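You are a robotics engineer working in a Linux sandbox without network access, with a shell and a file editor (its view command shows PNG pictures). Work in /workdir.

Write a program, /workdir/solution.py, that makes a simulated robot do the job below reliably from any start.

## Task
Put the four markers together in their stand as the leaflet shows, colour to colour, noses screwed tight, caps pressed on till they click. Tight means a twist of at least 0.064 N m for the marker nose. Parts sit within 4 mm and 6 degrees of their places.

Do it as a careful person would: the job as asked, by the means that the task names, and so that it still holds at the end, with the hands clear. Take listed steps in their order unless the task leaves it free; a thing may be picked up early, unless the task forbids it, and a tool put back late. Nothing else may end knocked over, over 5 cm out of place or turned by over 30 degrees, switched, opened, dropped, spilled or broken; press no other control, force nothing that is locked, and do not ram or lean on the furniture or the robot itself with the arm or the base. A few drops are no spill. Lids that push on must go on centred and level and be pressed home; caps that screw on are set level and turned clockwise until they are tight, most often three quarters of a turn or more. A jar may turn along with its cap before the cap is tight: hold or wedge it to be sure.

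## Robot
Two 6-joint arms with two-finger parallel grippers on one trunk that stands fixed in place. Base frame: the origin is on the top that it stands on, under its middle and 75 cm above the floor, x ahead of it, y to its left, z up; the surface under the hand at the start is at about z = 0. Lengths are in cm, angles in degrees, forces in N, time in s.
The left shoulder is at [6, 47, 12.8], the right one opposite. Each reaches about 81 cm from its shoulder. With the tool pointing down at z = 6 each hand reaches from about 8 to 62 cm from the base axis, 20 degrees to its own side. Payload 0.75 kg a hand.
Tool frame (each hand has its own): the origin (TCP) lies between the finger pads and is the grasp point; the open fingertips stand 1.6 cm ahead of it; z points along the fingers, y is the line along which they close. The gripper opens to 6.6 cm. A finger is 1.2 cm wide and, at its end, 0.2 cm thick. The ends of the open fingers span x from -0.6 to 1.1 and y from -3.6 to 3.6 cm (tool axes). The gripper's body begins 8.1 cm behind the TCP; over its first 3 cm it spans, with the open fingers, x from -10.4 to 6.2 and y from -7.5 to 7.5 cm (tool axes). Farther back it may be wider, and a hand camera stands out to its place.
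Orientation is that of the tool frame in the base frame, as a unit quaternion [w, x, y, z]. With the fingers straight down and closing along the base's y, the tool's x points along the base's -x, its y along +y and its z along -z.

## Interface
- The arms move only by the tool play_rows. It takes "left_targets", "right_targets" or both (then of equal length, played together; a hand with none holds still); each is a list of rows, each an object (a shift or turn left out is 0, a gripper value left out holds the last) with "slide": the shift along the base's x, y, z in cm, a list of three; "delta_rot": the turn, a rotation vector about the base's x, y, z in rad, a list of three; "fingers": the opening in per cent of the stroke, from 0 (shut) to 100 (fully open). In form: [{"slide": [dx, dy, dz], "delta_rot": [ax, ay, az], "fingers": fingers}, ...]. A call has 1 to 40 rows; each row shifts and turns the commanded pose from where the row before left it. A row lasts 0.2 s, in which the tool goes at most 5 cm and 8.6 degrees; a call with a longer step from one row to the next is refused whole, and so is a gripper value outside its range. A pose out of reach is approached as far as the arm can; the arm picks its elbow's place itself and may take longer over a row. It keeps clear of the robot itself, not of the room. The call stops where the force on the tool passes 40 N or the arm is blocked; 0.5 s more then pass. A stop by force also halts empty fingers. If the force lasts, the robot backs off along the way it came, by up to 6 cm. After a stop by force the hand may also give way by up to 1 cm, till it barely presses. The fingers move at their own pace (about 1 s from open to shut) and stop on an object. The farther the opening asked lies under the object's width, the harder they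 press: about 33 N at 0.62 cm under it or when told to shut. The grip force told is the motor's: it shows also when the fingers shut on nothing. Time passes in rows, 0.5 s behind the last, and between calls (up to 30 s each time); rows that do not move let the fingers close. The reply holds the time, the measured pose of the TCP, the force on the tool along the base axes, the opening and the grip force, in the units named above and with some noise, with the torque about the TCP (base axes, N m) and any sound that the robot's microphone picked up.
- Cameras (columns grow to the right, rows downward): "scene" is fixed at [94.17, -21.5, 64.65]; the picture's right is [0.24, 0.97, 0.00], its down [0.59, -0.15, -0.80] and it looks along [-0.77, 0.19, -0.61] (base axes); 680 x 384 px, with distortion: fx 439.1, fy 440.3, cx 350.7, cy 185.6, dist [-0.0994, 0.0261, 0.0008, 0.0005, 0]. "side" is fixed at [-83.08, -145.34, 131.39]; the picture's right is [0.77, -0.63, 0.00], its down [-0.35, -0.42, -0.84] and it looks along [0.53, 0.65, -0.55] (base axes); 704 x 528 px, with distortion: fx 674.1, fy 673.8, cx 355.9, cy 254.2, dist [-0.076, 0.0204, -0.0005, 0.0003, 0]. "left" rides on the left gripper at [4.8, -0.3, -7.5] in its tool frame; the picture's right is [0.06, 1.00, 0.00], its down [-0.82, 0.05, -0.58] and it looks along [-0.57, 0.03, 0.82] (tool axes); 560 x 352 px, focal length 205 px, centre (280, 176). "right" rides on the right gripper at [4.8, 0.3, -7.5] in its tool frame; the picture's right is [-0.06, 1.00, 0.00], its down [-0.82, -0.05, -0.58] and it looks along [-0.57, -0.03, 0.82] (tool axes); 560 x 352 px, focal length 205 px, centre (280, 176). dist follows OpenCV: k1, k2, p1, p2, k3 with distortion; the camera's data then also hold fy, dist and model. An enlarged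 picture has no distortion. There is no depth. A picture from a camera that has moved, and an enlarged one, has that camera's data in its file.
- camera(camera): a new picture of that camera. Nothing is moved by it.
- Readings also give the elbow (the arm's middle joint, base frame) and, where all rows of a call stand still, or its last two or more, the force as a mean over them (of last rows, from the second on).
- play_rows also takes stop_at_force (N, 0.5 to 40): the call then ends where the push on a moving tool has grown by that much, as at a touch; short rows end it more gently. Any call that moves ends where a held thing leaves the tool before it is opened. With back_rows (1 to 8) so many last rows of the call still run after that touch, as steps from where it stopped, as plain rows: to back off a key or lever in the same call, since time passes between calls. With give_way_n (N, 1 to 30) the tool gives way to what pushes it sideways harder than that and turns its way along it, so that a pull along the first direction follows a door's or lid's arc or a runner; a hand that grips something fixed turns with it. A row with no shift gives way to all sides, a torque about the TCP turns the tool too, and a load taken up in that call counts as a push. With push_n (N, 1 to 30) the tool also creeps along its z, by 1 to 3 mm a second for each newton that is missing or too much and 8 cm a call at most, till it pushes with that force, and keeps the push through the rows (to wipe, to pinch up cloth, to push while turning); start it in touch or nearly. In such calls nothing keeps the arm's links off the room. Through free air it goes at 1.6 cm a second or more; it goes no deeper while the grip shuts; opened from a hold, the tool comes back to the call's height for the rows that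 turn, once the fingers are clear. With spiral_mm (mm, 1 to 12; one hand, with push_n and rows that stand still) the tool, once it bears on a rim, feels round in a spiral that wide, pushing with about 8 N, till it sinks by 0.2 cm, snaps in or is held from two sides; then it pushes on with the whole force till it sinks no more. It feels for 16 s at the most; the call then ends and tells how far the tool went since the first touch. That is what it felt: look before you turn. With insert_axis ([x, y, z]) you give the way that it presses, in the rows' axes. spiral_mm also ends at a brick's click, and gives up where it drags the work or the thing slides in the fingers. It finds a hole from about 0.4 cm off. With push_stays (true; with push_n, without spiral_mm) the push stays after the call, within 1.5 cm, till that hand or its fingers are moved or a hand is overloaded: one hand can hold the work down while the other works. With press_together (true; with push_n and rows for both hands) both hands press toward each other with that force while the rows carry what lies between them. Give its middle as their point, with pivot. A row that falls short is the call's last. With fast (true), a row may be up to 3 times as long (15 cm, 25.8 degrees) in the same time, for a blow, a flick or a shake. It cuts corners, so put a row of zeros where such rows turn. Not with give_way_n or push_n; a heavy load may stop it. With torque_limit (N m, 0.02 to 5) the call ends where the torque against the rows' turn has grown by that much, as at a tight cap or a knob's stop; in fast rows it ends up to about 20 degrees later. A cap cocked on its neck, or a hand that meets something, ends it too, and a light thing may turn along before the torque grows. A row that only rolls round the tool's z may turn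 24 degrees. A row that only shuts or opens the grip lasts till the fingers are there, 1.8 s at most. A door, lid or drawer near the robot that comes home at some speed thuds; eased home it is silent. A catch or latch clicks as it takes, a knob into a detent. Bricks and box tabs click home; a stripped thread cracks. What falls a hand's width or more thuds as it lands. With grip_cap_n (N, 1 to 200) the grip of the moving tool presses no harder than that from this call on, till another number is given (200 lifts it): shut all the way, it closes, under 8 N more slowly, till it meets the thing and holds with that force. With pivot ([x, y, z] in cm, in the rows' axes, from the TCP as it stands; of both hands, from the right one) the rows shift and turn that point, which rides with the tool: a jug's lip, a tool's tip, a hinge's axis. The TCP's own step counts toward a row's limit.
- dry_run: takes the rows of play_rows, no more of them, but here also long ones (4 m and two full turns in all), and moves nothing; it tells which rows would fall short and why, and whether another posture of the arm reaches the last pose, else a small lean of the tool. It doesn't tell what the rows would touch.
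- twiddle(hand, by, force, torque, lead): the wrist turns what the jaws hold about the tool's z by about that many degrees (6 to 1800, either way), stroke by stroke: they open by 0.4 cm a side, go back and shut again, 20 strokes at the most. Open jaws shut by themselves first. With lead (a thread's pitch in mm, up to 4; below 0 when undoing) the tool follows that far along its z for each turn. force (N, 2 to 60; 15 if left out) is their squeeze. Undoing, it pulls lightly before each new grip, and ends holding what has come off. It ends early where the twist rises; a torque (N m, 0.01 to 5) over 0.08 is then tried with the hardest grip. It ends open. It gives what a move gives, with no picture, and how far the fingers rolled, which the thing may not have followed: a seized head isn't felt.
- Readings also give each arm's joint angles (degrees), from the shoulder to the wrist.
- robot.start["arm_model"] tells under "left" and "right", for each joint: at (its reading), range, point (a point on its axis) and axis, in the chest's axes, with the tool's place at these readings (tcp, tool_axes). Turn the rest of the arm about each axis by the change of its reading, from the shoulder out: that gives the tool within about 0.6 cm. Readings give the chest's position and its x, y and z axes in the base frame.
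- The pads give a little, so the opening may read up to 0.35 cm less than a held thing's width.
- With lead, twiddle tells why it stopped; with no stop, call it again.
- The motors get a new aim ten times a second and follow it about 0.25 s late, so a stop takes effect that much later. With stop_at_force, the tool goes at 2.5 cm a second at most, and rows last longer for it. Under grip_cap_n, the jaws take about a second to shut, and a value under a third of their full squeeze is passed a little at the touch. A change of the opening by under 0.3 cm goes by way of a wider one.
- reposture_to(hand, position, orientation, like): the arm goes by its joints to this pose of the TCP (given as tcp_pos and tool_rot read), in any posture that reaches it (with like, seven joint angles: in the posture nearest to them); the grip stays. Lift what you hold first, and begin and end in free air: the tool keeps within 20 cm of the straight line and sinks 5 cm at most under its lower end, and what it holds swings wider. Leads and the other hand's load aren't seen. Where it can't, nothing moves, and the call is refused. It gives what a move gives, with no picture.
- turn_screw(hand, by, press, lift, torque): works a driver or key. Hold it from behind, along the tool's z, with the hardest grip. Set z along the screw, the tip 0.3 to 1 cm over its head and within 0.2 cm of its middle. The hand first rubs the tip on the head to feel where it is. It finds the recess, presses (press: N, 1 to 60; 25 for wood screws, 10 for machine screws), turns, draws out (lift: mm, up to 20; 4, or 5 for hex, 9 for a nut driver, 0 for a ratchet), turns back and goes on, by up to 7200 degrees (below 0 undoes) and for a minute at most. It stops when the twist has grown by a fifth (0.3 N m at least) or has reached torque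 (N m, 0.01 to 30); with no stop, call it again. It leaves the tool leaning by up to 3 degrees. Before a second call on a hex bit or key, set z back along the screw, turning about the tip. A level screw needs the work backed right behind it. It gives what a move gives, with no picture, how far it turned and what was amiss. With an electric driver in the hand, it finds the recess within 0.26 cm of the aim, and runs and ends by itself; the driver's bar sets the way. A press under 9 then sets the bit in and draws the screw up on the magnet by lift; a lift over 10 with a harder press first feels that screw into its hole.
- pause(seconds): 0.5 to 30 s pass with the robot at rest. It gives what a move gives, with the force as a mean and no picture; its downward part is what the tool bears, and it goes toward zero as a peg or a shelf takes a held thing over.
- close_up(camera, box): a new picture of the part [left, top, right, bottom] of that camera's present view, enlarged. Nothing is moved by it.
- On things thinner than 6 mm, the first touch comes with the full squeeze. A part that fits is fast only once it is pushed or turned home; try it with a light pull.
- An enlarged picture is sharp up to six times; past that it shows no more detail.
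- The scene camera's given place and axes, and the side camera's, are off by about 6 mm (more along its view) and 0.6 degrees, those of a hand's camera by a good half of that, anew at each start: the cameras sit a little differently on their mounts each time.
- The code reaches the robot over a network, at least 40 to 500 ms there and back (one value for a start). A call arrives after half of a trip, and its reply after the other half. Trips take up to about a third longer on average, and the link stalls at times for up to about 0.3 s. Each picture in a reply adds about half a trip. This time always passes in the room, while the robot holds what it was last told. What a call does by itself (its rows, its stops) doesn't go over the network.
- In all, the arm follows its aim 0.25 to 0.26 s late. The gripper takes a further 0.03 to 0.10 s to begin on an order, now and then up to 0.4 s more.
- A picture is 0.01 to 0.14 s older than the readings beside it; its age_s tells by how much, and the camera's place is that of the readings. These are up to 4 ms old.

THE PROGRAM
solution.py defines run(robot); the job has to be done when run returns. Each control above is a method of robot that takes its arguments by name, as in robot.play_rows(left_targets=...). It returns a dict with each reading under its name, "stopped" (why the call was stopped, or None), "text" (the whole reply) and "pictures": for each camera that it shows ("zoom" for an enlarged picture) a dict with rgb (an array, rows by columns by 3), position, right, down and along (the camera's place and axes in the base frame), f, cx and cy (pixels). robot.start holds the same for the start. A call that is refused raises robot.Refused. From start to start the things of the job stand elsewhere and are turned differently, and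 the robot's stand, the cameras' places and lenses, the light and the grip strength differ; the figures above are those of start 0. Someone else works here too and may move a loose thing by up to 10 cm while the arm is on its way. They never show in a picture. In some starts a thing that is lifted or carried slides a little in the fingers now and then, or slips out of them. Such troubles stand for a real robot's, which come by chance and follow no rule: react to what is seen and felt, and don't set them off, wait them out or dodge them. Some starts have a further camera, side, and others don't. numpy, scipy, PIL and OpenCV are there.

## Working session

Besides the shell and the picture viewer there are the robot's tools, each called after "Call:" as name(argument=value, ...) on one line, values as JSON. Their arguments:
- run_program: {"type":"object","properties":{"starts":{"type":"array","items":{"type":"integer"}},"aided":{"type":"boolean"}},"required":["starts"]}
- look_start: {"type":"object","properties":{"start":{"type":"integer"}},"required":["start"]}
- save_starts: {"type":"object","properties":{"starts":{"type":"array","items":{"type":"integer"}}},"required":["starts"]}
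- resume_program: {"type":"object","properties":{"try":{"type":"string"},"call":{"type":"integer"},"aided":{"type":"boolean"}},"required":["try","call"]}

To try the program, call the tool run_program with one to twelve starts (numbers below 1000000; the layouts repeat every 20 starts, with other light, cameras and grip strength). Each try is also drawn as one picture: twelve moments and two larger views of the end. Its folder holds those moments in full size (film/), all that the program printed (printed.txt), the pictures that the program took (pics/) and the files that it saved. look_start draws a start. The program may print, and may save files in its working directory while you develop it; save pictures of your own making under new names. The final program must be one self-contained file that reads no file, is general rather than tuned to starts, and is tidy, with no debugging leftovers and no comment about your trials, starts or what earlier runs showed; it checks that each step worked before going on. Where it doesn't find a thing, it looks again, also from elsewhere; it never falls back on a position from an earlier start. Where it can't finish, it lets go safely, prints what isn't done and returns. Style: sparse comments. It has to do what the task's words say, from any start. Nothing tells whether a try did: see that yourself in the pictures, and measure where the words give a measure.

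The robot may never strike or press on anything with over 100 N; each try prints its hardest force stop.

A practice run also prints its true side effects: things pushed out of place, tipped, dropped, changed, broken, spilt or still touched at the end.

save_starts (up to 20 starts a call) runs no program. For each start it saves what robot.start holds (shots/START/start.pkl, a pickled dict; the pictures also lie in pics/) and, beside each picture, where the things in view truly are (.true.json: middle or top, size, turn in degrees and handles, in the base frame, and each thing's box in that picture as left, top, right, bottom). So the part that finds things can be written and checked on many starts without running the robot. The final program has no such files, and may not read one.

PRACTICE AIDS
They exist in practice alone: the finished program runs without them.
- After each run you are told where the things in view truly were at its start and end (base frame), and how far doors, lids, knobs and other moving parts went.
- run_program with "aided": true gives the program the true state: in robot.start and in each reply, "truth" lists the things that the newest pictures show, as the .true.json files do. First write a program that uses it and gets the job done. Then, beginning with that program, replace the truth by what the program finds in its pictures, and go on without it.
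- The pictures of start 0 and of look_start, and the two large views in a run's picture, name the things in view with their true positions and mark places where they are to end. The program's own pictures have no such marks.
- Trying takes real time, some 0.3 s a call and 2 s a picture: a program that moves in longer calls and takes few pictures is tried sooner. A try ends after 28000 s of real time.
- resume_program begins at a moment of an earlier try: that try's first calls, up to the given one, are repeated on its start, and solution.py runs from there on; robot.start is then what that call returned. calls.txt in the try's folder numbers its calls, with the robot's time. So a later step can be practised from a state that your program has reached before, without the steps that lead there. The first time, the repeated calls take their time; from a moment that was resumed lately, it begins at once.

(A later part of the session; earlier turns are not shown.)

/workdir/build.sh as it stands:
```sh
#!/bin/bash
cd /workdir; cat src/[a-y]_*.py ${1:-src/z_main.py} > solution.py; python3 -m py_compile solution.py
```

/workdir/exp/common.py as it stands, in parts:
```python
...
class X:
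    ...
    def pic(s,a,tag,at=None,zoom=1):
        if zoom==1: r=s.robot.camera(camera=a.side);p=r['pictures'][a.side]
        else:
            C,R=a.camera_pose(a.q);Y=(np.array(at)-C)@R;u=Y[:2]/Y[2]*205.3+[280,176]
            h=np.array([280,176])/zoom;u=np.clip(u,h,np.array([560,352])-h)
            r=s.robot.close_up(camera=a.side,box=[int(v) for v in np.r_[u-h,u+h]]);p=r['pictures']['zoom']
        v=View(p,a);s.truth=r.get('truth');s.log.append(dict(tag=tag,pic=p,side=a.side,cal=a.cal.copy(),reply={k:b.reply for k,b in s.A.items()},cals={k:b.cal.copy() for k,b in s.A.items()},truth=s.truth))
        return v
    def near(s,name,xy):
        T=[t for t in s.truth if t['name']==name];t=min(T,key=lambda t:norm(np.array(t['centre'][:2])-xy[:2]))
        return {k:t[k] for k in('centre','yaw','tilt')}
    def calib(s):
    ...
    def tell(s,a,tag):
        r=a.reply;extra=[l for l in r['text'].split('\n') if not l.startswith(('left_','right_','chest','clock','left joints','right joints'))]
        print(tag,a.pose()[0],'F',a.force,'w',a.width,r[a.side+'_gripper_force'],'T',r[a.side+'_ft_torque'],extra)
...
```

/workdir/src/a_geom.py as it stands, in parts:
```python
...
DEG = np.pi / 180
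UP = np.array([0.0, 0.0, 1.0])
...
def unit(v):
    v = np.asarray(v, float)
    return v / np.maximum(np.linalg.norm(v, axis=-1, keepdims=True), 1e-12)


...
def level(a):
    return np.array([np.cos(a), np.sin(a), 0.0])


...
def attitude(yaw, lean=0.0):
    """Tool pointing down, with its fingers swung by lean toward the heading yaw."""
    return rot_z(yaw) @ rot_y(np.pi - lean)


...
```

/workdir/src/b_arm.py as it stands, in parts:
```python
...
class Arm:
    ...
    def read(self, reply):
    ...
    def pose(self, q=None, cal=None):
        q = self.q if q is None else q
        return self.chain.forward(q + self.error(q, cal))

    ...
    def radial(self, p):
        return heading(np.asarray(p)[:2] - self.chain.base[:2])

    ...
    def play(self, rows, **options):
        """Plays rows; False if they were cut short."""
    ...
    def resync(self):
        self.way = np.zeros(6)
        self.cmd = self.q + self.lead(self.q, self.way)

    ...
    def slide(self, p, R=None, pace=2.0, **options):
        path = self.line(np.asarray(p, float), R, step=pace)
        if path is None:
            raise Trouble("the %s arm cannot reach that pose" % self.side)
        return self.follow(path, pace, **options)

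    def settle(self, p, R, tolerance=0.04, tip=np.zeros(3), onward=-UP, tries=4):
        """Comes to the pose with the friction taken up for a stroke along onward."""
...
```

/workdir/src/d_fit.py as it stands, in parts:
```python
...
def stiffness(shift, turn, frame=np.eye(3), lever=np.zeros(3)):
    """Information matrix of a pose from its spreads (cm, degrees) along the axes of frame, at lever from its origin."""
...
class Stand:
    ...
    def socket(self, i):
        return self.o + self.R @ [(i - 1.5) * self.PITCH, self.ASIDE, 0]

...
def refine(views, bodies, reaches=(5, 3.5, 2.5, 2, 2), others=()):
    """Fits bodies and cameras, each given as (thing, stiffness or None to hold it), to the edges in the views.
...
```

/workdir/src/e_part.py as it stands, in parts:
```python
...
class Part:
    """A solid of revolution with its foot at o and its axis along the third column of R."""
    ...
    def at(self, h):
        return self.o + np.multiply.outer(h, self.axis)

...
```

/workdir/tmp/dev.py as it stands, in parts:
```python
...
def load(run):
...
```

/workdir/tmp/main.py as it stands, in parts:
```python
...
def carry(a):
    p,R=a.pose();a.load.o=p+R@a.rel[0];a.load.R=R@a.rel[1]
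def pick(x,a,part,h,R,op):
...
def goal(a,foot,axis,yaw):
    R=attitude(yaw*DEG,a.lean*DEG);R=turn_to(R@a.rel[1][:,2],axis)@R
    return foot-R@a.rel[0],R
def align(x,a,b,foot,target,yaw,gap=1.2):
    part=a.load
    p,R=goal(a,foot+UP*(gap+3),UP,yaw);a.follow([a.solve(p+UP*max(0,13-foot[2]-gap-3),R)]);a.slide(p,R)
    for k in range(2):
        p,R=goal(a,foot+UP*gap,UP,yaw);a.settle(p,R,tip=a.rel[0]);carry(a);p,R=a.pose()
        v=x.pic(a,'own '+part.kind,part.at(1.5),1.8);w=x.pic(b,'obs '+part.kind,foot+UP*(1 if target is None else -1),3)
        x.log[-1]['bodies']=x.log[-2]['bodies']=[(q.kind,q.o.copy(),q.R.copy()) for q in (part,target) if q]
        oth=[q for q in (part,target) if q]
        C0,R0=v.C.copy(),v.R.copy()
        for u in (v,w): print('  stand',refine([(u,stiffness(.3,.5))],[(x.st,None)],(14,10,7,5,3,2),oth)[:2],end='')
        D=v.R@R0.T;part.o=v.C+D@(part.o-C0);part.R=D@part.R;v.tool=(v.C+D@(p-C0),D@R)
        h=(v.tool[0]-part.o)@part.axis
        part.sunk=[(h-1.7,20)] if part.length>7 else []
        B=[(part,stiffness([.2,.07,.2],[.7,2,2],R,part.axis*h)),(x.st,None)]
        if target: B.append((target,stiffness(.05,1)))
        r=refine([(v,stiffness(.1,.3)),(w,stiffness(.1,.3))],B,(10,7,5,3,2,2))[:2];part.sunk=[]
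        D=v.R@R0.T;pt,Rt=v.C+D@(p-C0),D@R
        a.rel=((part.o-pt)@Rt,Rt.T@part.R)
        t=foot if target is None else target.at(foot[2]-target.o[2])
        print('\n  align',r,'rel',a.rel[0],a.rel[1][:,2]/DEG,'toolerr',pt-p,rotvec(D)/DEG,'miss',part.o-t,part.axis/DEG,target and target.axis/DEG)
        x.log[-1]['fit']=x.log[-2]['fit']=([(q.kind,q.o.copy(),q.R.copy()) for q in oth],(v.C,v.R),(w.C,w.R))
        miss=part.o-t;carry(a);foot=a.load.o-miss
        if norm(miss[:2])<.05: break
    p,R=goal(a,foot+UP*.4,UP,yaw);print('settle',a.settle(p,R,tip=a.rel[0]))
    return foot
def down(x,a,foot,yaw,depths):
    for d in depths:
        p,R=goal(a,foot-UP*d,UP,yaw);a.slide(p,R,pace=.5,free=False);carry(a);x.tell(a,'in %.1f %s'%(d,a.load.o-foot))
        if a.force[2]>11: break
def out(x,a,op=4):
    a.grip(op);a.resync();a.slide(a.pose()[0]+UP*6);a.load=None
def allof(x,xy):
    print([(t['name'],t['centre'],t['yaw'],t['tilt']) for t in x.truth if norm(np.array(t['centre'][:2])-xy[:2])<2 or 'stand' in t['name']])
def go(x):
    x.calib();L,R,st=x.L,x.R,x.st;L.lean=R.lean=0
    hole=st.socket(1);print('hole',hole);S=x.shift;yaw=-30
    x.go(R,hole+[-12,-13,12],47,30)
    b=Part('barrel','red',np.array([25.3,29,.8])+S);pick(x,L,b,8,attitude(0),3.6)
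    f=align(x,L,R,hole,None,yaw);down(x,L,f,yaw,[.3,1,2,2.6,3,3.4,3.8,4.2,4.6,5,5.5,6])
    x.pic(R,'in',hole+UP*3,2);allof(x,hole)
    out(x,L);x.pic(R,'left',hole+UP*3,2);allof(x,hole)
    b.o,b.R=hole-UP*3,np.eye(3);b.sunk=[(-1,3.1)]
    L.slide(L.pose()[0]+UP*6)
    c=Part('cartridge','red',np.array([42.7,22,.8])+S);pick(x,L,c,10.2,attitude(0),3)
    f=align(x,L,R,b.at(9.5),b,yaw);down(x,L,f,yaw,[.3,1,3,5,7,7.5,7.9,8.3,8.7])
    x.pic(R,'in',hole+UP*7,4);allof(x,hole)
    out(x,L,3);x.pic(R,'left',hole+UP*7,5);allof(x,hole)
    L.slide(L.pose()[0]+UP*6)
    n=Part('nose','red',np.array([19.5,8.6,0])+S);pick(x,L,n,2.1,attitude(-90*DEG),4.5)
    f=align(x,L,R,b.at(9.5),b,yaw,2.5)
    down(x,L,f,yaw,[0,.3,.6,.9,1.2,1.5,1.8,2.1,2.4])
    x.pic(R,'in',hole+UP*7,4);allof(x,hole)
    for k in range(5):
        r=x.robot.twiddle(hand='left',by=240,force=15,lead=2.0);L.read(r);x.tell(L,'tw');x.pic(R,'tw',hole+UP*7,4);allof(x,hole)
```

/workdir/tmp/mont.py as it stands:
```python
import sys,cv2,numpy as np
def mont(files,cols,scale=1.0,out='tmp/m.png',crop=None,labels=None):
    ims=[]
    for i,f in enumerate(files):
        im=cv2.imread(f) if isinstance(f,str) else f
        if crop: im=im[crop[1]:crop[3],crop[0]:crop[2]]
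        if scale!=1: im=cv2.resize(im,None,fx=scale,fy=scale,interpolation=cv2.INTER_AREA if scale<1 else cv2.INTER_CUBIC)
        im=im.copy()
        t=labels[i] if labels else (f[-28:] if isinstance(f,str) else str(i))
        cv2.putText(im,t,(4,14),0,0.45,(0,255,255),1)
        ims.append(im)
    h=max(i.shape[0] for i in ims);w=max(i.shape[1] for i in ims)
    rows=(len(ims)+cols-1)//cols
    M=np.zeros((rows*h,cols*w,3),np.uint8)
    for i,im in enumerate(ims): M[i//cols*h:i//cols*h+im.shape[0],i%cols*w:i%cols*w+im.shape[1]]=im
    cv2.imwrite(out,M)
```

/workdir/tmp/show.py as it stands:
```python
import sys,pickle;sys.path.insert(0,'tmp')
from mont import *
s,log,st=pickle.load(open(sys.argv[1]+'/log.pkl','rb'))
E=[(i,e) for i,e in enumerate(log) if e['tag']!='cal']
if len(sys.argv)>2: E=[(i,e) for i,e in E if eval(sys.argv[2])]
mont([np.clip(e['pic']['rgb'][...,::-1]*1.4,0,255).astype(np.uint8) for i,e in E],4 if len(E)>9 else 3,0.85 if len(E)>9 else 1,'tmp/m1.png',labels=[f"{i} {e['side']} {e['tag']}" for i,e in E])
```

View /workdir/tmp/m1.png

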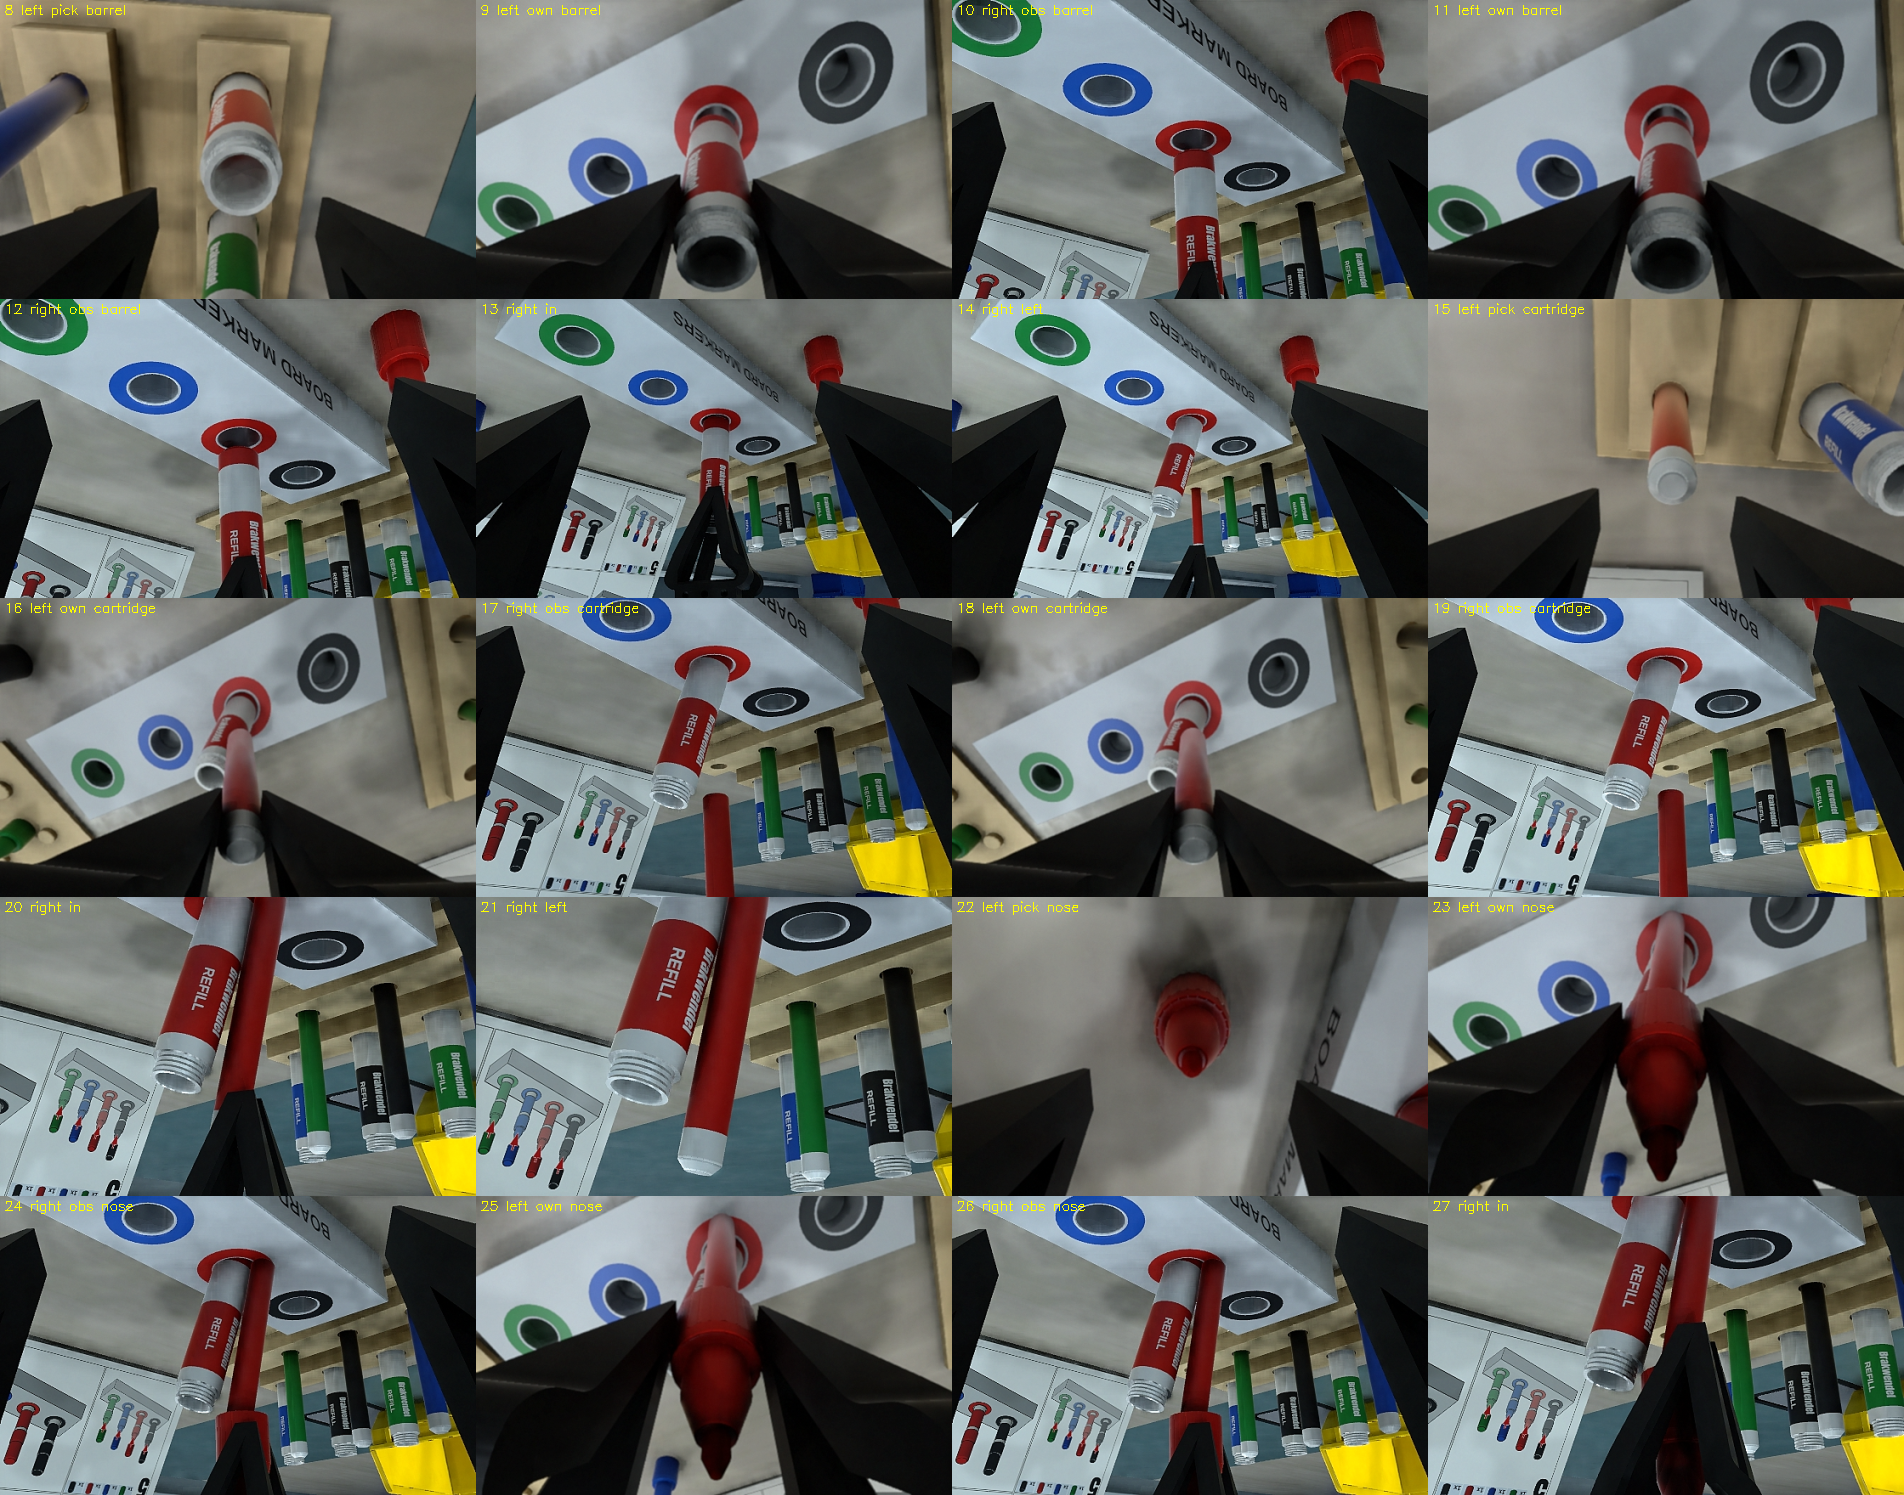

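```bash
cd /workdir; python3 - <<'E'
s=open('exp/e2.py').read()
s=s[:s.index('def go(x)')]
open('exp/lib2.py','w').write(s.replace("print('  stand',refine([(u,stiffness(.3,.5))],[(x.st,None)],(14,10,7,5,3,2),oth)[:2],end='')","refine([(u,stiffness(.3,.5))],[(x.st,None)],(14,10,7,5,3,2),oth)").replace("'\\n  align',r,","'  align',np.round(r[0],2),").replace("for k in range(2):","for k in range(1):"))
E
cat > exp/e3.py <<'E'
def spiral(x,a,foot,push=10,mm=4,n=10):
    t=a.reply['clock'];a.play([{}]*n,push_n=push,spiral_mm=mm);a.resync();carry(a);x.tell(a,'spiral %s %.1fs'%(a.load.o-foot,a.reply['clock']-t))
    return foot[2]-a.load.o[2]
def seat(x,a,f,yaw,depth,push=10):
    for k in range(3):
        d=spiral(x,a,f,push)
        if d>depth: return True
        if d<.8:
            p,R=goal(a,f+UP*.6,UP,yaw);a.slide(p,R);print('settle',a.settle(p,R,tip=a.rel[0]))
def go(x):
    x.calib();L,R,st=x.L,x.R,x.st;L.lean=R.lean=0
    hole=st.socket(1);print('hole',hole);S=x.shift;yaw=-30
    x.go(R,hole+[-12,-13,12],47,30)
    b=Part('barrel','red',np.array([25.3,29,.8])+S);pick(x,L,b,8.3,attitude(0),3.6)
    f=align(x,L,R,hole,None,yaw)
    p,Q=goal(L,f+[.15,.1,.4],UP,yaw);print('settle',L.settle(p,Q,tip=L.rel[0]))
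    if not seat(x,L,f,yaw,2.5): return
    x.pic(R,'in',hole+UP*3,2);allof(x,hole)
    out(x,L);x.pic(R,'left',hole+UP*3,2);allof(x,hole)
    b.o,b.R=hole-UP*3,np.eye(3);b.sunk=[(-1,3.1)]
    L.slide(L.pose()[0]+UP*6)
    c=Part('cartridge','red',np.array([42.7,22,.8])+S);pick(x,L,c,10.6,attitude(0),3)
    f=align(x,L,R,b.at(9.5),b,yaw)
    if not seat(x,L,f,yaw,6,5): return
    x.pic(R,'in',hole+UP*7,4);allof(x,hole)
    out(x,L,3);x.pic(R,'left',hole+UP*7,5);allof(x,hole)
    L.slide(L.pose()[0]+UP*6)
    n=Part('nose','red',np.array([19.5,8.6,0])+S);pick(x,L,n,2.1,attitude(-90*DEG),4.5)
    f=align(x,L,R,b.at(9.5),b,yaw,2.5)
    p,Q=goal(L,f+UP*2,UP,yaw);print('settle',L.settle(p,Q,tip=L.rel[0]))
    down(x,L,f,yaw,[-1.5,-1,-.5,0,.3,.6,.9,1.2,1.5,1.8,2.1,2.4])
    x.pic(R,'in',hole+UP*7,4);allof(x,hole)
    for k in range(4):
        r=x.robot.twiddle(hand='left',by=240,force=15,lead=2.0);L.read(r);x.tell(L,'tw');x.pic(R,'tw',hole+UP*7,4);allof(x,hole)
E
sed -i 's/    p,R=goal(a,foot+UP\*.4,UP,yaw);print/    p,R=goal(a,foot+UP*(.4 if gap<2 else 2),UP,yaw);print/' exp/lib2.py
cat exp/common.py exp/lib2.py exp/e3.py > tmp/main.py; ./build.sh tmp/main.py
```

```text
(no output)
```

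Call:
run_program(starts=[0,20], aided=true)

```text
start 0: the program ran to its end; ended at 142 s after 59 calls; force stops 0; side effects: pens red barrel is still touched; picture: runs/009_start0/film.png
truly, at the start (base frame, cm): marker stand middle [27.9, 2.9, 1.9], turned -94.0 degrees; marker barrel middle [36.9, 29.0, 5.6], turned -90.0 degrees; ink cartridge middle [31.1, 22.0, 6.1], turned -90.0 degrees; marker barrel middle [25.3, 29.0, 5.6], turned -90.0 degrees; ink cartridge middle [42.7, 22.0, 6.1], turned -90.0 degrees; marker barrel middle [42.7, 29.0, 5.6], turned -90.0 degrees; ink cartridge middle [25.3, 22.0, 6.1], turned -90.0 degrees; marker barrel middle [31.1, 29.0, 5.6], turned -90.0 degrees; ink cartridge middle [36.9, 22.0, 6.1], turned -90.0 degrees; marker nose middle [20.1, -22.7, 3.0], turned -129.0 degrees; nib cap middle [18.1, -8.6, 2.0], turned -71.0 degrees; marker nose middle [19.5, 8.6, 3.0], turned 70.0 degrees; nib cap middle [41.3, -35.6, 2.0], turned -1.0 degrees; marker nose middle [46.6, -9.1, 3.0], turned -130.0 degrees; nib cap middle [14.2, -26.1, 2.0], turned -147.0 degrees; marker nose middle [29.4, -20.0, 3.8], turned -81.0 degrees
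truly, at the end (base frame, cm): marker stand middle [27.9, 2.9, 1.9], turned -94.0 degrees; marker barrel middle [36.9, 29.0, 5.6], turned -90.0 degrees; ink cartridge middle [31.1, 22.0, 6.1], turned -90.0 degrees; marker barrel middle [28.8, 6.1, 8.4], turned -138.0 degrees; ink cartridge middle [42.7, 22.0, 6.1], turned -90.0 degrees; marker barrel middle [42.7, 29.0, 5.6], turned -90.0 degrees; ink cartridge middle [25.3, 22.0, 6.1], turned -90.0 degrees; marker barrel middle [31.1, 29.0, 5.6], turned -90.0 degrees; ink cartridge middle [36.9, 22.0, 6.1], turned -90.0 degrees; marker nose middle [20.1, -22.7, 3.0], turned -129.0 degrees; nib cap middle [18.1, -8.6, 2.0], turned -71.0 degrees; marker nose middle [19.5, 8.6, 3.0], turned 70.0 degrees; nib cap middle [41.3, -35.6, 2.0], turned -1.0 degrees; marker nose middle [46.6, -9.1, 3.0], turned -130.0 degrees; nib cap middle [14.2, -26.1, 2.0], turned -147.0 degrees; marker nose middle [29.4, -20.0, 3.8], turned -81.0 degrees
cal [3.2 1.6 2.  1.6 1.1 1.7 1.9 1.3] [27.72  2.94  3.7 ] [27.9, 2.9, 1.9]
hole [28.55  6.19  3.7 ]
pick barrel [-0.14  0.14 -0.  ] ([np.float64(0.5527638190954773)], [199])
grip [24.93 29.24  9.2 ] F [ 0.8 -0.4  2.9] w 2.16 33.1 T [0.09, 0.16, 0.06] []
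  align [0.62 0.99] rel [ 0.08 -0.17  8.36] [ -0.16   1.68 -57.27] toolerr [ 0.02 -0.06 -0.  ] [ 0.03 -0.13  0.05] miss [-0.14 -0.02  1.21] [ 0.02  1.44 57.28] None
settle [-0.07  0.12  0.05]
settle [-0.08  0.11 -0.15]
spiral [-0.44  0.24 -0.2 ] 17.4s [28.01  6.47 11.86] F [-0.2 -1.2  7.3] w 2.1 33.3 T [0.01, -0.11, -0.01] ['the left tool went since the first touch: [-0.62, 0.27, -0.24]']
settle [-0.06 -0.06  0.11]
spiral [ 0.45 -0.28 -0.5 ] 17.8s [28.99  5.95 11.57] F [-4.9  5.7  9.2] w 2.1 32.9 T [0.05, 0.1, 0.03] ['the left tool went since the first touch: [0.53, -0.11, -0.25]']
settle [-0.03  0.   -0.05]
spiral [-0.21  0.03 -0.89] 17.8s [28.31  6.23 11.18] F [-6.4  5.5  8.6] w 2.1 32.7 T [0.17, 0.02, 0.05] ['the left tool went since the first touch: [-0.16, 0.1, -0.36]']

start 20: the program ran to its end; ended at 336 s after 132 calls; force stops 0; side effects: none; picture: runs/009_start20/film.png
truly, at the start (base frame, cm): marker stand middle [27.9, 2.9, 1.9], turned -94.0 degrees; marker barrel middle [36.9, 29.0, 5.6], turned -90.0 degrees; ink cartridge middle [31.1, 22.0, 6.1], turned -90.0 degrees; marker barrel middle [25.3, 29.0, 5.6], turned -90.0 degrees; ink cartridge middle [42.7, 22.0, 6.1], turned -90.0 degrees; marker barrel middle [42.7, 29.0, 5.6], turned -90.0 degrees; ink cartridge middle [25.3, 22.0, 6.1], turned -90.0 degrees; marker barrel middle [31.1, 29.0, 5.6], turned -90.0 degrees; ink cartridge middle [36.9, 22.0, 6.1], turned -90.0 degrees; marker nose middle [20.1, -22.7, 3.0], turned -129.0 degrees; nib cap middle [18.1, -8.6, 2.0], turned -71.0 degrees; marker nose middle [19.5, 8.6, 3.0], turned 70.0 degrees; nib cap middle [41.3, -35.6, 2.0], turned -1.0 degrees; marker nose middle [46.6, -9.1, 3.0], turned -130.0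 degrees; nib cap middle [14.2, -26.1, 2.0], turned -147.0 degrees; marker nose middle [29.4, -20.0, 3.8], turned -81.0 degrees
truly, at the end (base frame, cm): marker stand middle [27.9, 2.9, 1.9], turned -94.0 degrees; marker barrel middle [36.9, 29.0, 5.6], turned -90.0 degrees; ink cartridge middle [31.1, 22.0, 6.1], turned -90.0 degrees; marker barrel middle [28.6, 6.1, 5.5], turned -133.0 degrees; ink cartridge middle [28.6, 6.1, 6.4], turned -122.0 degrees; marker barrel middle [42.7, 29.0, 5.6], turned -90.0 degrees; ink cartridge middle [25.3, 22.1, 6.1], turned -90.0 degrees; marker barrel middle [31.1, 29.0, 5.6], turned -90.0 degrees; ink cartridge middle [36.9, 22.0, 6.1], turned -90.0 degrees; marker nose middle [20.1, -22.7, 3.0], turned -129.0 degrees; nib cap middle [18.1, -8.6, 2.0], turned -71.0 degrees; marker nose middle [28.6, 6.1, 12.7], turned -112.0 degrees; nib cap middle [41.3, -35.6, 2.0], turned -1.0 degrees; marker nose middle [46.6, -9.1, 3.0], turned -130.0 degrees; nib cap middle [14.2, -26.1, 2.0], turned -147.0 degrees; marker nose middle [29.4, -20.0, 3.8], turned -81.0 degrees
94.0, 0), ('marker barrel', [28.8, 6.1, 5.5], -136.0, 0), ('ink cartridge', [28.8, 6.1, 6.4], -123.0, 0)]
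pick nose [-0.03 -0.11  0.  ] ([np.float64(0.5211267605633803)], [142])
grip [19.32  8.68  2.09] F [ 1.  -0.8  6.4] w 2.48 21.7 T [0.18, 0.1, -0.02] []
  align [0.46 0.91 0.52] rel [-0.25  0.03  2.06] [  1.41  -0.35 -57.28] toolerr [ 0.04 -0.06 -0.02] [0.02 0.09 0.02] miss [-0.08 -0.07  2.58] [-1.27  0.3  57.28] [ 0.13  0.17 57.3 ]
settle [-0.03  0.02  0.1 ]
settle [0.07 0.05 0.  ]
in -1.5 [-0.03  0.    1.35] [28.5   6.37 13.74] F [-0.7  1.   0.8] w 2.48 22.0 T [-0.06, 0.03, -0.02] []
in -1.0 [-0.06 -0.01  0.97] [28.48  6.35 13.36] F [-0.3 -0.5  2.3] w 2.48 22.3 T [0.1, 0.01, -0.04] []
in -0.5 [-0.09  0.04  0.48] [28.45  6.39 12.87] F [ 0.3 -0.5  2.3] w 2.48 22.0 T [0.09, 0.0, 0.02] []
in 0.0 [-0.08 -0.   -0.06] [28.46  6.36 12.33] F [0.2 0.2 1.6] w 2.48 22.2 T [0.09, 0.02, -0.03] []
in 0.3 [-0.05 -0.03 -0.27] [28.49  6.33 12.12] F [-0.9 -0.2  5.1] w 2.47 22.5 T [0.16, 0.06, -0.03] []
in 0.6 [ 0.01 -0.15 -0.3 ] [28.54  6.22 12.09] F [ 1.  -2.9 12.1] w 2.47 22.2 T [0.17, 0.05, 0.01] []
[('marker stand', [27.9, 2.9, 1.9], -94.0, 0), ('marker barrel', [28.8, 6.1, 5.5], -137.0, 2), ('ink cartridge', [28.8, 6.1, 6.4], -126.0, 2), ('marker nose', [28.9, 6.0, 13.0], 129.0, 1)]
tw [28.88  6.22 12.18] F [ 0.6 -0.8  1.1] w 5.89 0.1 T [0.11, 0.07, 0.01] ['fingers rolled: 240.0', 'strokes: 3']
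[('marker stand', [27.9, 2.9, 1.9], -94.0, 0), ('marker barrel', [28.7, 6.1, 5.5], 178.0, 0), ('ink cartridge', [28.7, 6.1, 6.4], -171.0, 0), ('marker nose', [28.7, 6.1, 12.9], -114.0, 0)]
tw [28.91  6.16 12.43] F [-0.8  2.3 -0.6] w 5.91 0.0 T [-0.04, 0.0, 0.0] ['fingers rolled: 240.0', 'strokes: 3']
[('marker stand', [27.9, 2.9, 1.9], -94.0, 0), ('marker barrel', [28.7, 6.2, 5.5], 31.0, 0), ('ink cartridge', [28.7, 6.2, 6.4], 42.0, 0), ('marker nose', [28.7, 6.2, 12.8], 5.0, 0)]
tw [28.82  6.1  12.41] F [ 1.  -1.2  0.3] w 3.91 0.1 T [0.05, 0.05, 0.03] ['fingers rolled: 240.0', 'strokes: 2']
[('marker stand', [27.9, 2.9, 1.9], -94.0, 0), ('marker barrel', [28.7, 6.2, 5.5], -63.0, 0), ('ink cartridge', [28.7, 6.2, 6.4], -51.0, 0), ('marker nose', [28.7, 6.2, 12.8], 127.0, 0)]
tw [28.86  6.2  12.39] F [-0.1 -0.1 -0.5] w 3.91 0.1 T [-0.01, 0.02, 0.02] ['fingers rolled: 240.0', 'strokes: 3']
[('marker stand', [27.9, 2.9, 1.9], -94.0, 0), ('marker barrel', [28.6, 6.1, 5.5], -133.0, 0), ('ink cartridge', [28.6, 6.1, 6.4], -122.0, 0), ('marker nose', [28.6, 6.1, 12.7], -112.0, 0)]
```

```bash
cd /workdir; head -24 runs/009_start20/printed.txt | sed 's/np.float64//g' | cut -c1-290; python3 tmp/show.py runs/009_start20 "i>10"; grep -i -n "sound\|click" runs/009_start20/calls.txt | head
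```

```text
cal [2.  1.7 1.2 1.4 1.2 2.3 2.5 1.7] [27.83  2.94  3.7 ] [27.9, 2.9, 1.9]
hole [28.66  6.19  3.7 ]
pick barrel [-0.11  0.14 -0.  ] ([(0.5577889447236181)], [199])
grip [25.17 29.26  9.15] F [0.6 0.1 4.8] w 2.21 21.9 T [0.03, 0.14, 0.04] []
  align [0.75 0.9 ] rel [ 0.1  -0.23  8.36] [ -0.44   2.23 -57.25] toolerr [ 0.04 -0.06 -0.02] [0.09 0.08 0.07] miss [-0.15 -0.08  1.16] [ 1.37  1.57 57.26] None
settle [-0.03  0.08 -0.04]
settle [ 0.17 -0.05  0.13]
spiral [ 0.98 -0.11 -0.41] 17.6s [29.62  6.14 11.67] F [-3.7  3.9 10. ] w 2.1 22.4 T [0.02, 0.14, 0.0] ['the left tool went since the first touch: [0.7, 0.03, -0.45]']
settle [-0.01 -0.06 -0.17]
spiral [ 0.07 -0.26 -3.56] 19.8s [28.63  5.95  8.52] F [ 3.4 -5.6  9. ] w 2.1 21.6 T [-0.03, 0.06, 0.03] ['the left tool went since the first touch: [0.04, 0.01, -0.19]']
[('marker stand', [27.9, 2.9, 1.9], -94.0, 0), ('marker barrel', [28.7, 6.1, 5.5], -136.0, 2)]
[('marker stand', [27.9, 2.9, 1.9], -94.0, 0), ('marker barrel', [28.8, 6.2, 5.5], -136.0, 0)]
pick cartridge [-0.22  0.15  0.  ] ([(0.5112781954887218)], [133])
grip [42.33 22.23 11.36] F [ 2.  -1.1  4.1] w 1.24 21.6 T [0.1, 0.1, 0.02] []
  align [0.77 0.94 0.59] rel [-0.14 -0.04 10.57] [  1.05   0.53 -57.28] toolerr [ 0.05 -0.1   0.01] [ 0.    0.22 -0.13] miss [ 0.07 -0.19  1.21] [-0.13  1.06 57.29] [-0.73  0.15 57.29]
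settle [-0.05 -0.01 -0.03]
spiral [-0.04 -0.17 -6.88] 12.7s [28.54  6.29 13.88] F [ 0.2 -0.6  1.5] w 1.24 21.8 T [0.12, 0.02, 0.0] []
[('marker stand', [27.9, 2.9, 1.9], -94.0, 0), ('marker barrel', [28.8, 6.1, 5.5], -136.0, 0), ('ink cartridge', [28.7, 6.1, 8.6], -120.0, 0)]
[('marker stand', [27.9, 2.9, 1.9], -94.0, 0), ('marker barrel', [28.8, 6.1, 5.5], -136.0, 0), ('ink cartridge', [28.8, 6.1, 6.4], -123.0, 0)]
pick nose [-0.03 -0.11  0.  ] ([(0.5211267605633803)], [142])
grip [19.32  8.68  2.09] F [ 1.  -0.8  6.4] w 2.48 21.7 T [0.18, 0.1, -0.02] []
  align [0.46 0.91 0.52] rel [-0.25  0.03  2.06] [  1.41  -0.35 -57.28] toolerr [ 0.04 -0.06 -0.02] [0.02 0.09 0.02] miss [-0.08 -0.07  2.58] [-1.27  0.3  57.28] [ 0.13  0.17 57.3 ]
settle [-0.03  0.02  0.1 ]
settle [0.07 0.05 0.  ]
```

View /workdir/tmp/m1.png

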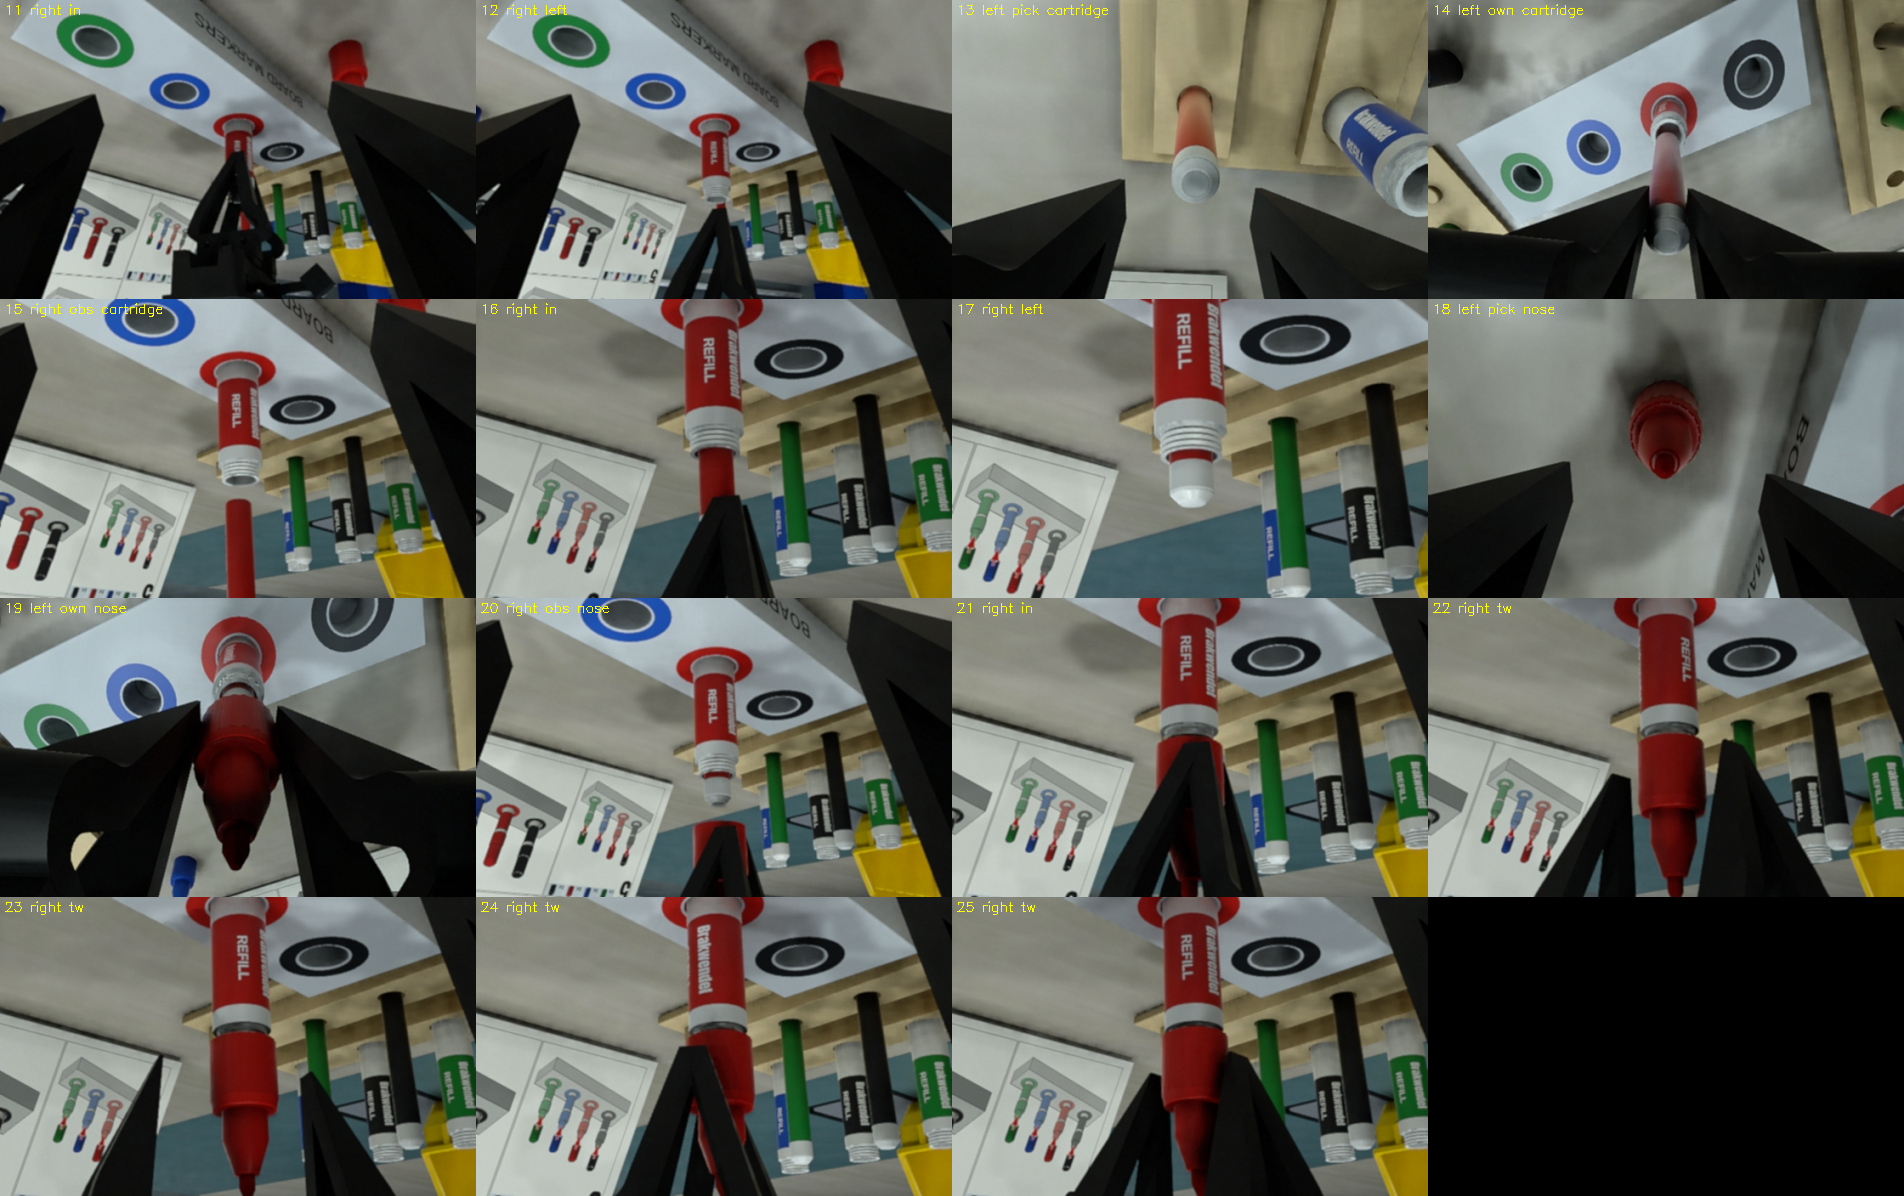

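```bash
cd /workdir
tail -12 runs/009_start20/calls.txt | cut -c1-200; python3 -c "
import pickle;d=pickle.load(open('shots/0/start.pkl','rb'));print(d['arm_model']['left']['range'])"
cat > exp/e4.py <<'E'
def state(x):
    x.truth=x.robot.camera(camera='right')['truth'];h=np.array([28.7,6.2])
    b,n=x.near('marker barrel',h),x.near('marker nose',h)
    return 'barrel %s y%d t%d nose %s y%d t%d'%(b['centre'],b['yaw'],b['tilt'],n['centre'],n['yaw'],n['tilt'])
def run(robot):
    x=X.__new__(X);x.robot=robot
    def play(rows,tag,**k):
        r=robot.play_rows(left_targets=rows,**k)
        extra=[l for l in r['text'].split('\n') if not l.startswith(('left_','right_','chest','clock','left joints','right joints'))]
        if tag: print(tag,r['clock'],r['left_tcp_pos'],'j6',r['left_joint angles'][-1],'F',r['left_force'],'Tz',r['left_ft_torque'][2],'w',r['left_width'],extra,state(x))
        return r
    def axis(r):
        w,a,b,c=r['left_tool_rot'];return unit([2*(a*c+w*b),2*(b*c-w*a),1-2*(a*a+b*b)])
    r=play([{}],'start');z=axis(r)
    for push in (4,4,8,8,8,8,12,12):
        j=r['left_joint angles'][-1]
        r=play([{'fingers':55}]+[{'delta_rot':list(-z*20*DEG)}]*(9 if push>0 and 'go' in dir() else 4),None);go=1
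        play([{'fingers':0}],None)
        r=play([{}]*4,None,push_n=push)
        r=play([{'delta_rot':list(z*15*DEG)}]*12,'push %d'%push,push_n=push,torque_limit=.1)
        play([{'fingers':55}],None)
E
cat exp/common.py exp/e4.py > tmp/main.py; ./build.sh tmp/main.py
```

```text
121 238.5 s play_rows
122 239.5 s play_rows
123 240.4 s play_rows
124 240.7 s close_up
125 265.1 s twiddle
126 265.4 s close_up
127 289.9 s twiddle
128 290.2 s close_up
129 308.8 s twiddle
130 309.0 s close_up
131 336.0 s twiddle
132 336.2 s close_up
[[-175.0, 175.0], [-104.0, 70.0], [0.0, 0.0], [2.0, 178.0], [-175.0, 175.0], [-105.0, 126.0], [-175.0, 175.0]]
```

Call:
resume_program(try="009_start20", call=131, aided=true)

```text
start 20: the program ran to its end; ended at 334 s after 50 calls; force stops 1, the hardest at 40 N; side effects: pens base is still touched; pens red barrel is still touched; picture: runs/010_start20/film.png
truly, at the start (base frame, cm): marker stand middle [27.9, 2.9, 1.9], turned -94.0 degrees; marker barrel middle [36.9, 29.0, 5.6], turned -90.0 degrees; ink cartridge middle [31.1, 22.0, 6.1], turned -90.0 degrees; marker barrel middle [25.3, 29.0, 5.6], turned -90.0 degrees; ink cartridge middle [42.7, 22.0, 6.1], turned -90.0 degrees; marker barrel middle [42.7, 29.0, 5.6], turned -90.0 degrees; ink cartridge middle [25.3, 22.0, 6.1], turned -90.0 degrees; marker barrel middle [31.1, 29.0, 5.6], turned -90.0 degrees; ink cartridge middle [36.9, 22.0, 6.1], turned -90.0 degrees; marker nose middle [20.1, -22.7, 3.0], turned -129.0 degrees; nib cap middle [18.1, -8.6, 2.0], turned -71.0 degrees; marker nose middle [19.5, 8.6, 3.0], turned 70.0 degrees; nib cap middle [41.3, -35.6, 2.0], turned -1.0 degrees; marker nose middle [46.6, -9.1, 3.0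], turned -130.0 degrees; nib cap middle [14.2, -26.1, 2.0], turned -147.0 degrees; marker nose middle [29.4, -20.0, 3.8], turned -81.0 degrees
truly, at the end (base frame, cm): marker stand middle [32.4, -2.3, 1.9], turned -82.0 degrees; marker barrel middle [36.9, 29.0, 5.6], turned -90.0 degrees; ink cartridge middle [31.1, 22.0, 6.1], turned -90.0 degrees; marker barrel middle [32.5, 0.9, 5.5], turned -83.0 degrees; ink cartridge middle [21.3, 7.4, 0.7], turned 1.0 degrees; marker barrel middle [42.7, 29.0, 5.6], turned -90.0 degrees; ink cartridge middle [25.3, 22.0, 6.1], turned -90.0 degrees; marker barrel middle [31.1, 29.0, 5.6], turned -90.0 degrees; ink cartridge middle [36.9, 22.0, 6.1], turned -90.0 degrees; marker nose middle [20.1, -22.7, 3.0], turned -129.0 degrees; nib cap middle [18.1, -8.6, 2.0], turned -71.0 degrees; marker nose middle [19.2, 8.4, 3.0], turned 70.0 degrees; nib cap middle [41.3, -35.6, 2.0], turned -1.0 degrees; marker nose middle [46.6, -9.1, 3.0], turned -130.0 degrees; nib cap middle [14.2, -26.1, 2.0], turned -147.0 degrees; marker nose middle [30.0, -21.8, 3.8], turned -80.0 degrees
start 244.1 [29.85, 6.46, 16.81] j6 26.4 F [0.0, -0.2, 0.1] Tz 0.02 w 0.0 [] barrel [28.7, 6.2, 5.5] y-131 t0 nose [19.2, 8.4, 3.0] y70 t0
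push 4 252.7 [29.78, 6.34, 12.96] j6 -74.2 F [-0.4, 2.0, -0.3] Tz 0.0 w 0.01 [] barrel [28.7, 6.2, 5.5] y-131 t0 nose [19.2, 8.4, 3.0] y70 t0
push 4 263.4 [29.76, 6.4, 11.29] j6 -74.2 F [-0.8, 0.9, 1.2] Tz -0.05 w 0.0 [] barrel [28.6, 6.2, 5.5] y-132 t0 nose [19.2, 8.4, 3.0] y70 t0
push 8 274.2 [29.81, 6.8, 10.6] j6 -74.4 F [-6.3, 12.2, 9.7] Tz 0.01 w 0.0 [] barrel [29.5, 5.7, 5.7] y-130 t10 nose [19.2, 8.4, 3.0] y70 t0
push 8 285.2 [31.06, 6.75, 7.16] j6 -40.2 F [3.2, -1.2, -1.8] Tz 0.05 w 0.0 ['stopped in row 11 (left hand): the torque grew by the amount asked; the commanded pose is now the measured one'] barrel [28.6, 6.0, 5.6] y-94 t6 nose [19.2, 8.4, 3.0] y70 t0
push 8 296.8 [30.46, 5.82, 5.42] j6 -2.5 F [-0.7, 1.6, 1.9] Tz -0.01 w 0.0 ['stopped in row 12 (left hand): the torque grew by the amount asked; the commanded pose is now the measured one'] barrel [29.9, 2.3, 5.5] y-95 t5 nose [19.2, 8.4, 3.0] y70 t0
push 8 307.9 [30.46, 5.07, 5.44] j6 -4.2 F [1.3, -4.9, 7.9] Tz -0.01 w 0.0 [] barrel [31.5, 1.2, 5.5] y-88 t0 nose [19.2, 8.4, 3.0] y70 t0
push 12 320.4 [30.87, 4.89, 5.48] j6 -4.6 F [3.9, -5.2, 12.9] Tz -0.04 w 0.0 [] barrel [32.6, 1.1, 5.5] y-82 t0 nose [19.2, 8.4, 3.0] y70 t0
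push 12 332.2 [30.63, 5.47, 5.42] j6 -137.2 F [-6.0, 9.8, 12.6] Tz 0.04 w 0.0 ['stops so far: 1, the hardest at 40 N'] barrel [32.5, 1.1, 5.5] y-82 t0 nose [19.2, 8.4, 3.0] y70 t0
```

```bash
cd /workdir
cat > exp/e5.py <<'E'
def go(x):
    L=x.L;x.go(x.R,[22,-34,28],40);x.go(L,[28,6,22],-30,rest=1);rad=level(L.radial([28,6]));tan=np.cross(UP,rad);D=[]
    def do(tag,rows,**k):
        L.play(rows,**k);D.append((tag,rows,{k:v for k,v in L.reply.items() if k.startswith('left') or k=='clock'},L.q.copy()))
    for name,d,s in (('tan',tan,.03),('rad',rad,.06)):
        for sg in (1,-1,1):
            for k in range(14): do(name,[{'slide':list(d*sg*s)}])
    for k in range(4): do('still',[{}])
    for k in range(6):
        do('away',[{'slide':list(UP*1.5+tan*.7)}]);do('back',[{'slide':list(-UP*.75-tan*.35)}]*2+[{}])
    for k in range(6):
        do('slow',[{'slide':list(UP*1.5+tan*.7)},{}]+[{'slide':list(-UP*.15-tan*.07)}]*10+[{}])
    for k in range(12): do('down',[{'slide':list(-UP*.15)}])
    pickle.dump(D,open('d.pkl','wb'))
E
cat exp/common.py exp/e5.py > tmp/main.py; ./build.sh tmp/main.py
```

```text
(no output)
```

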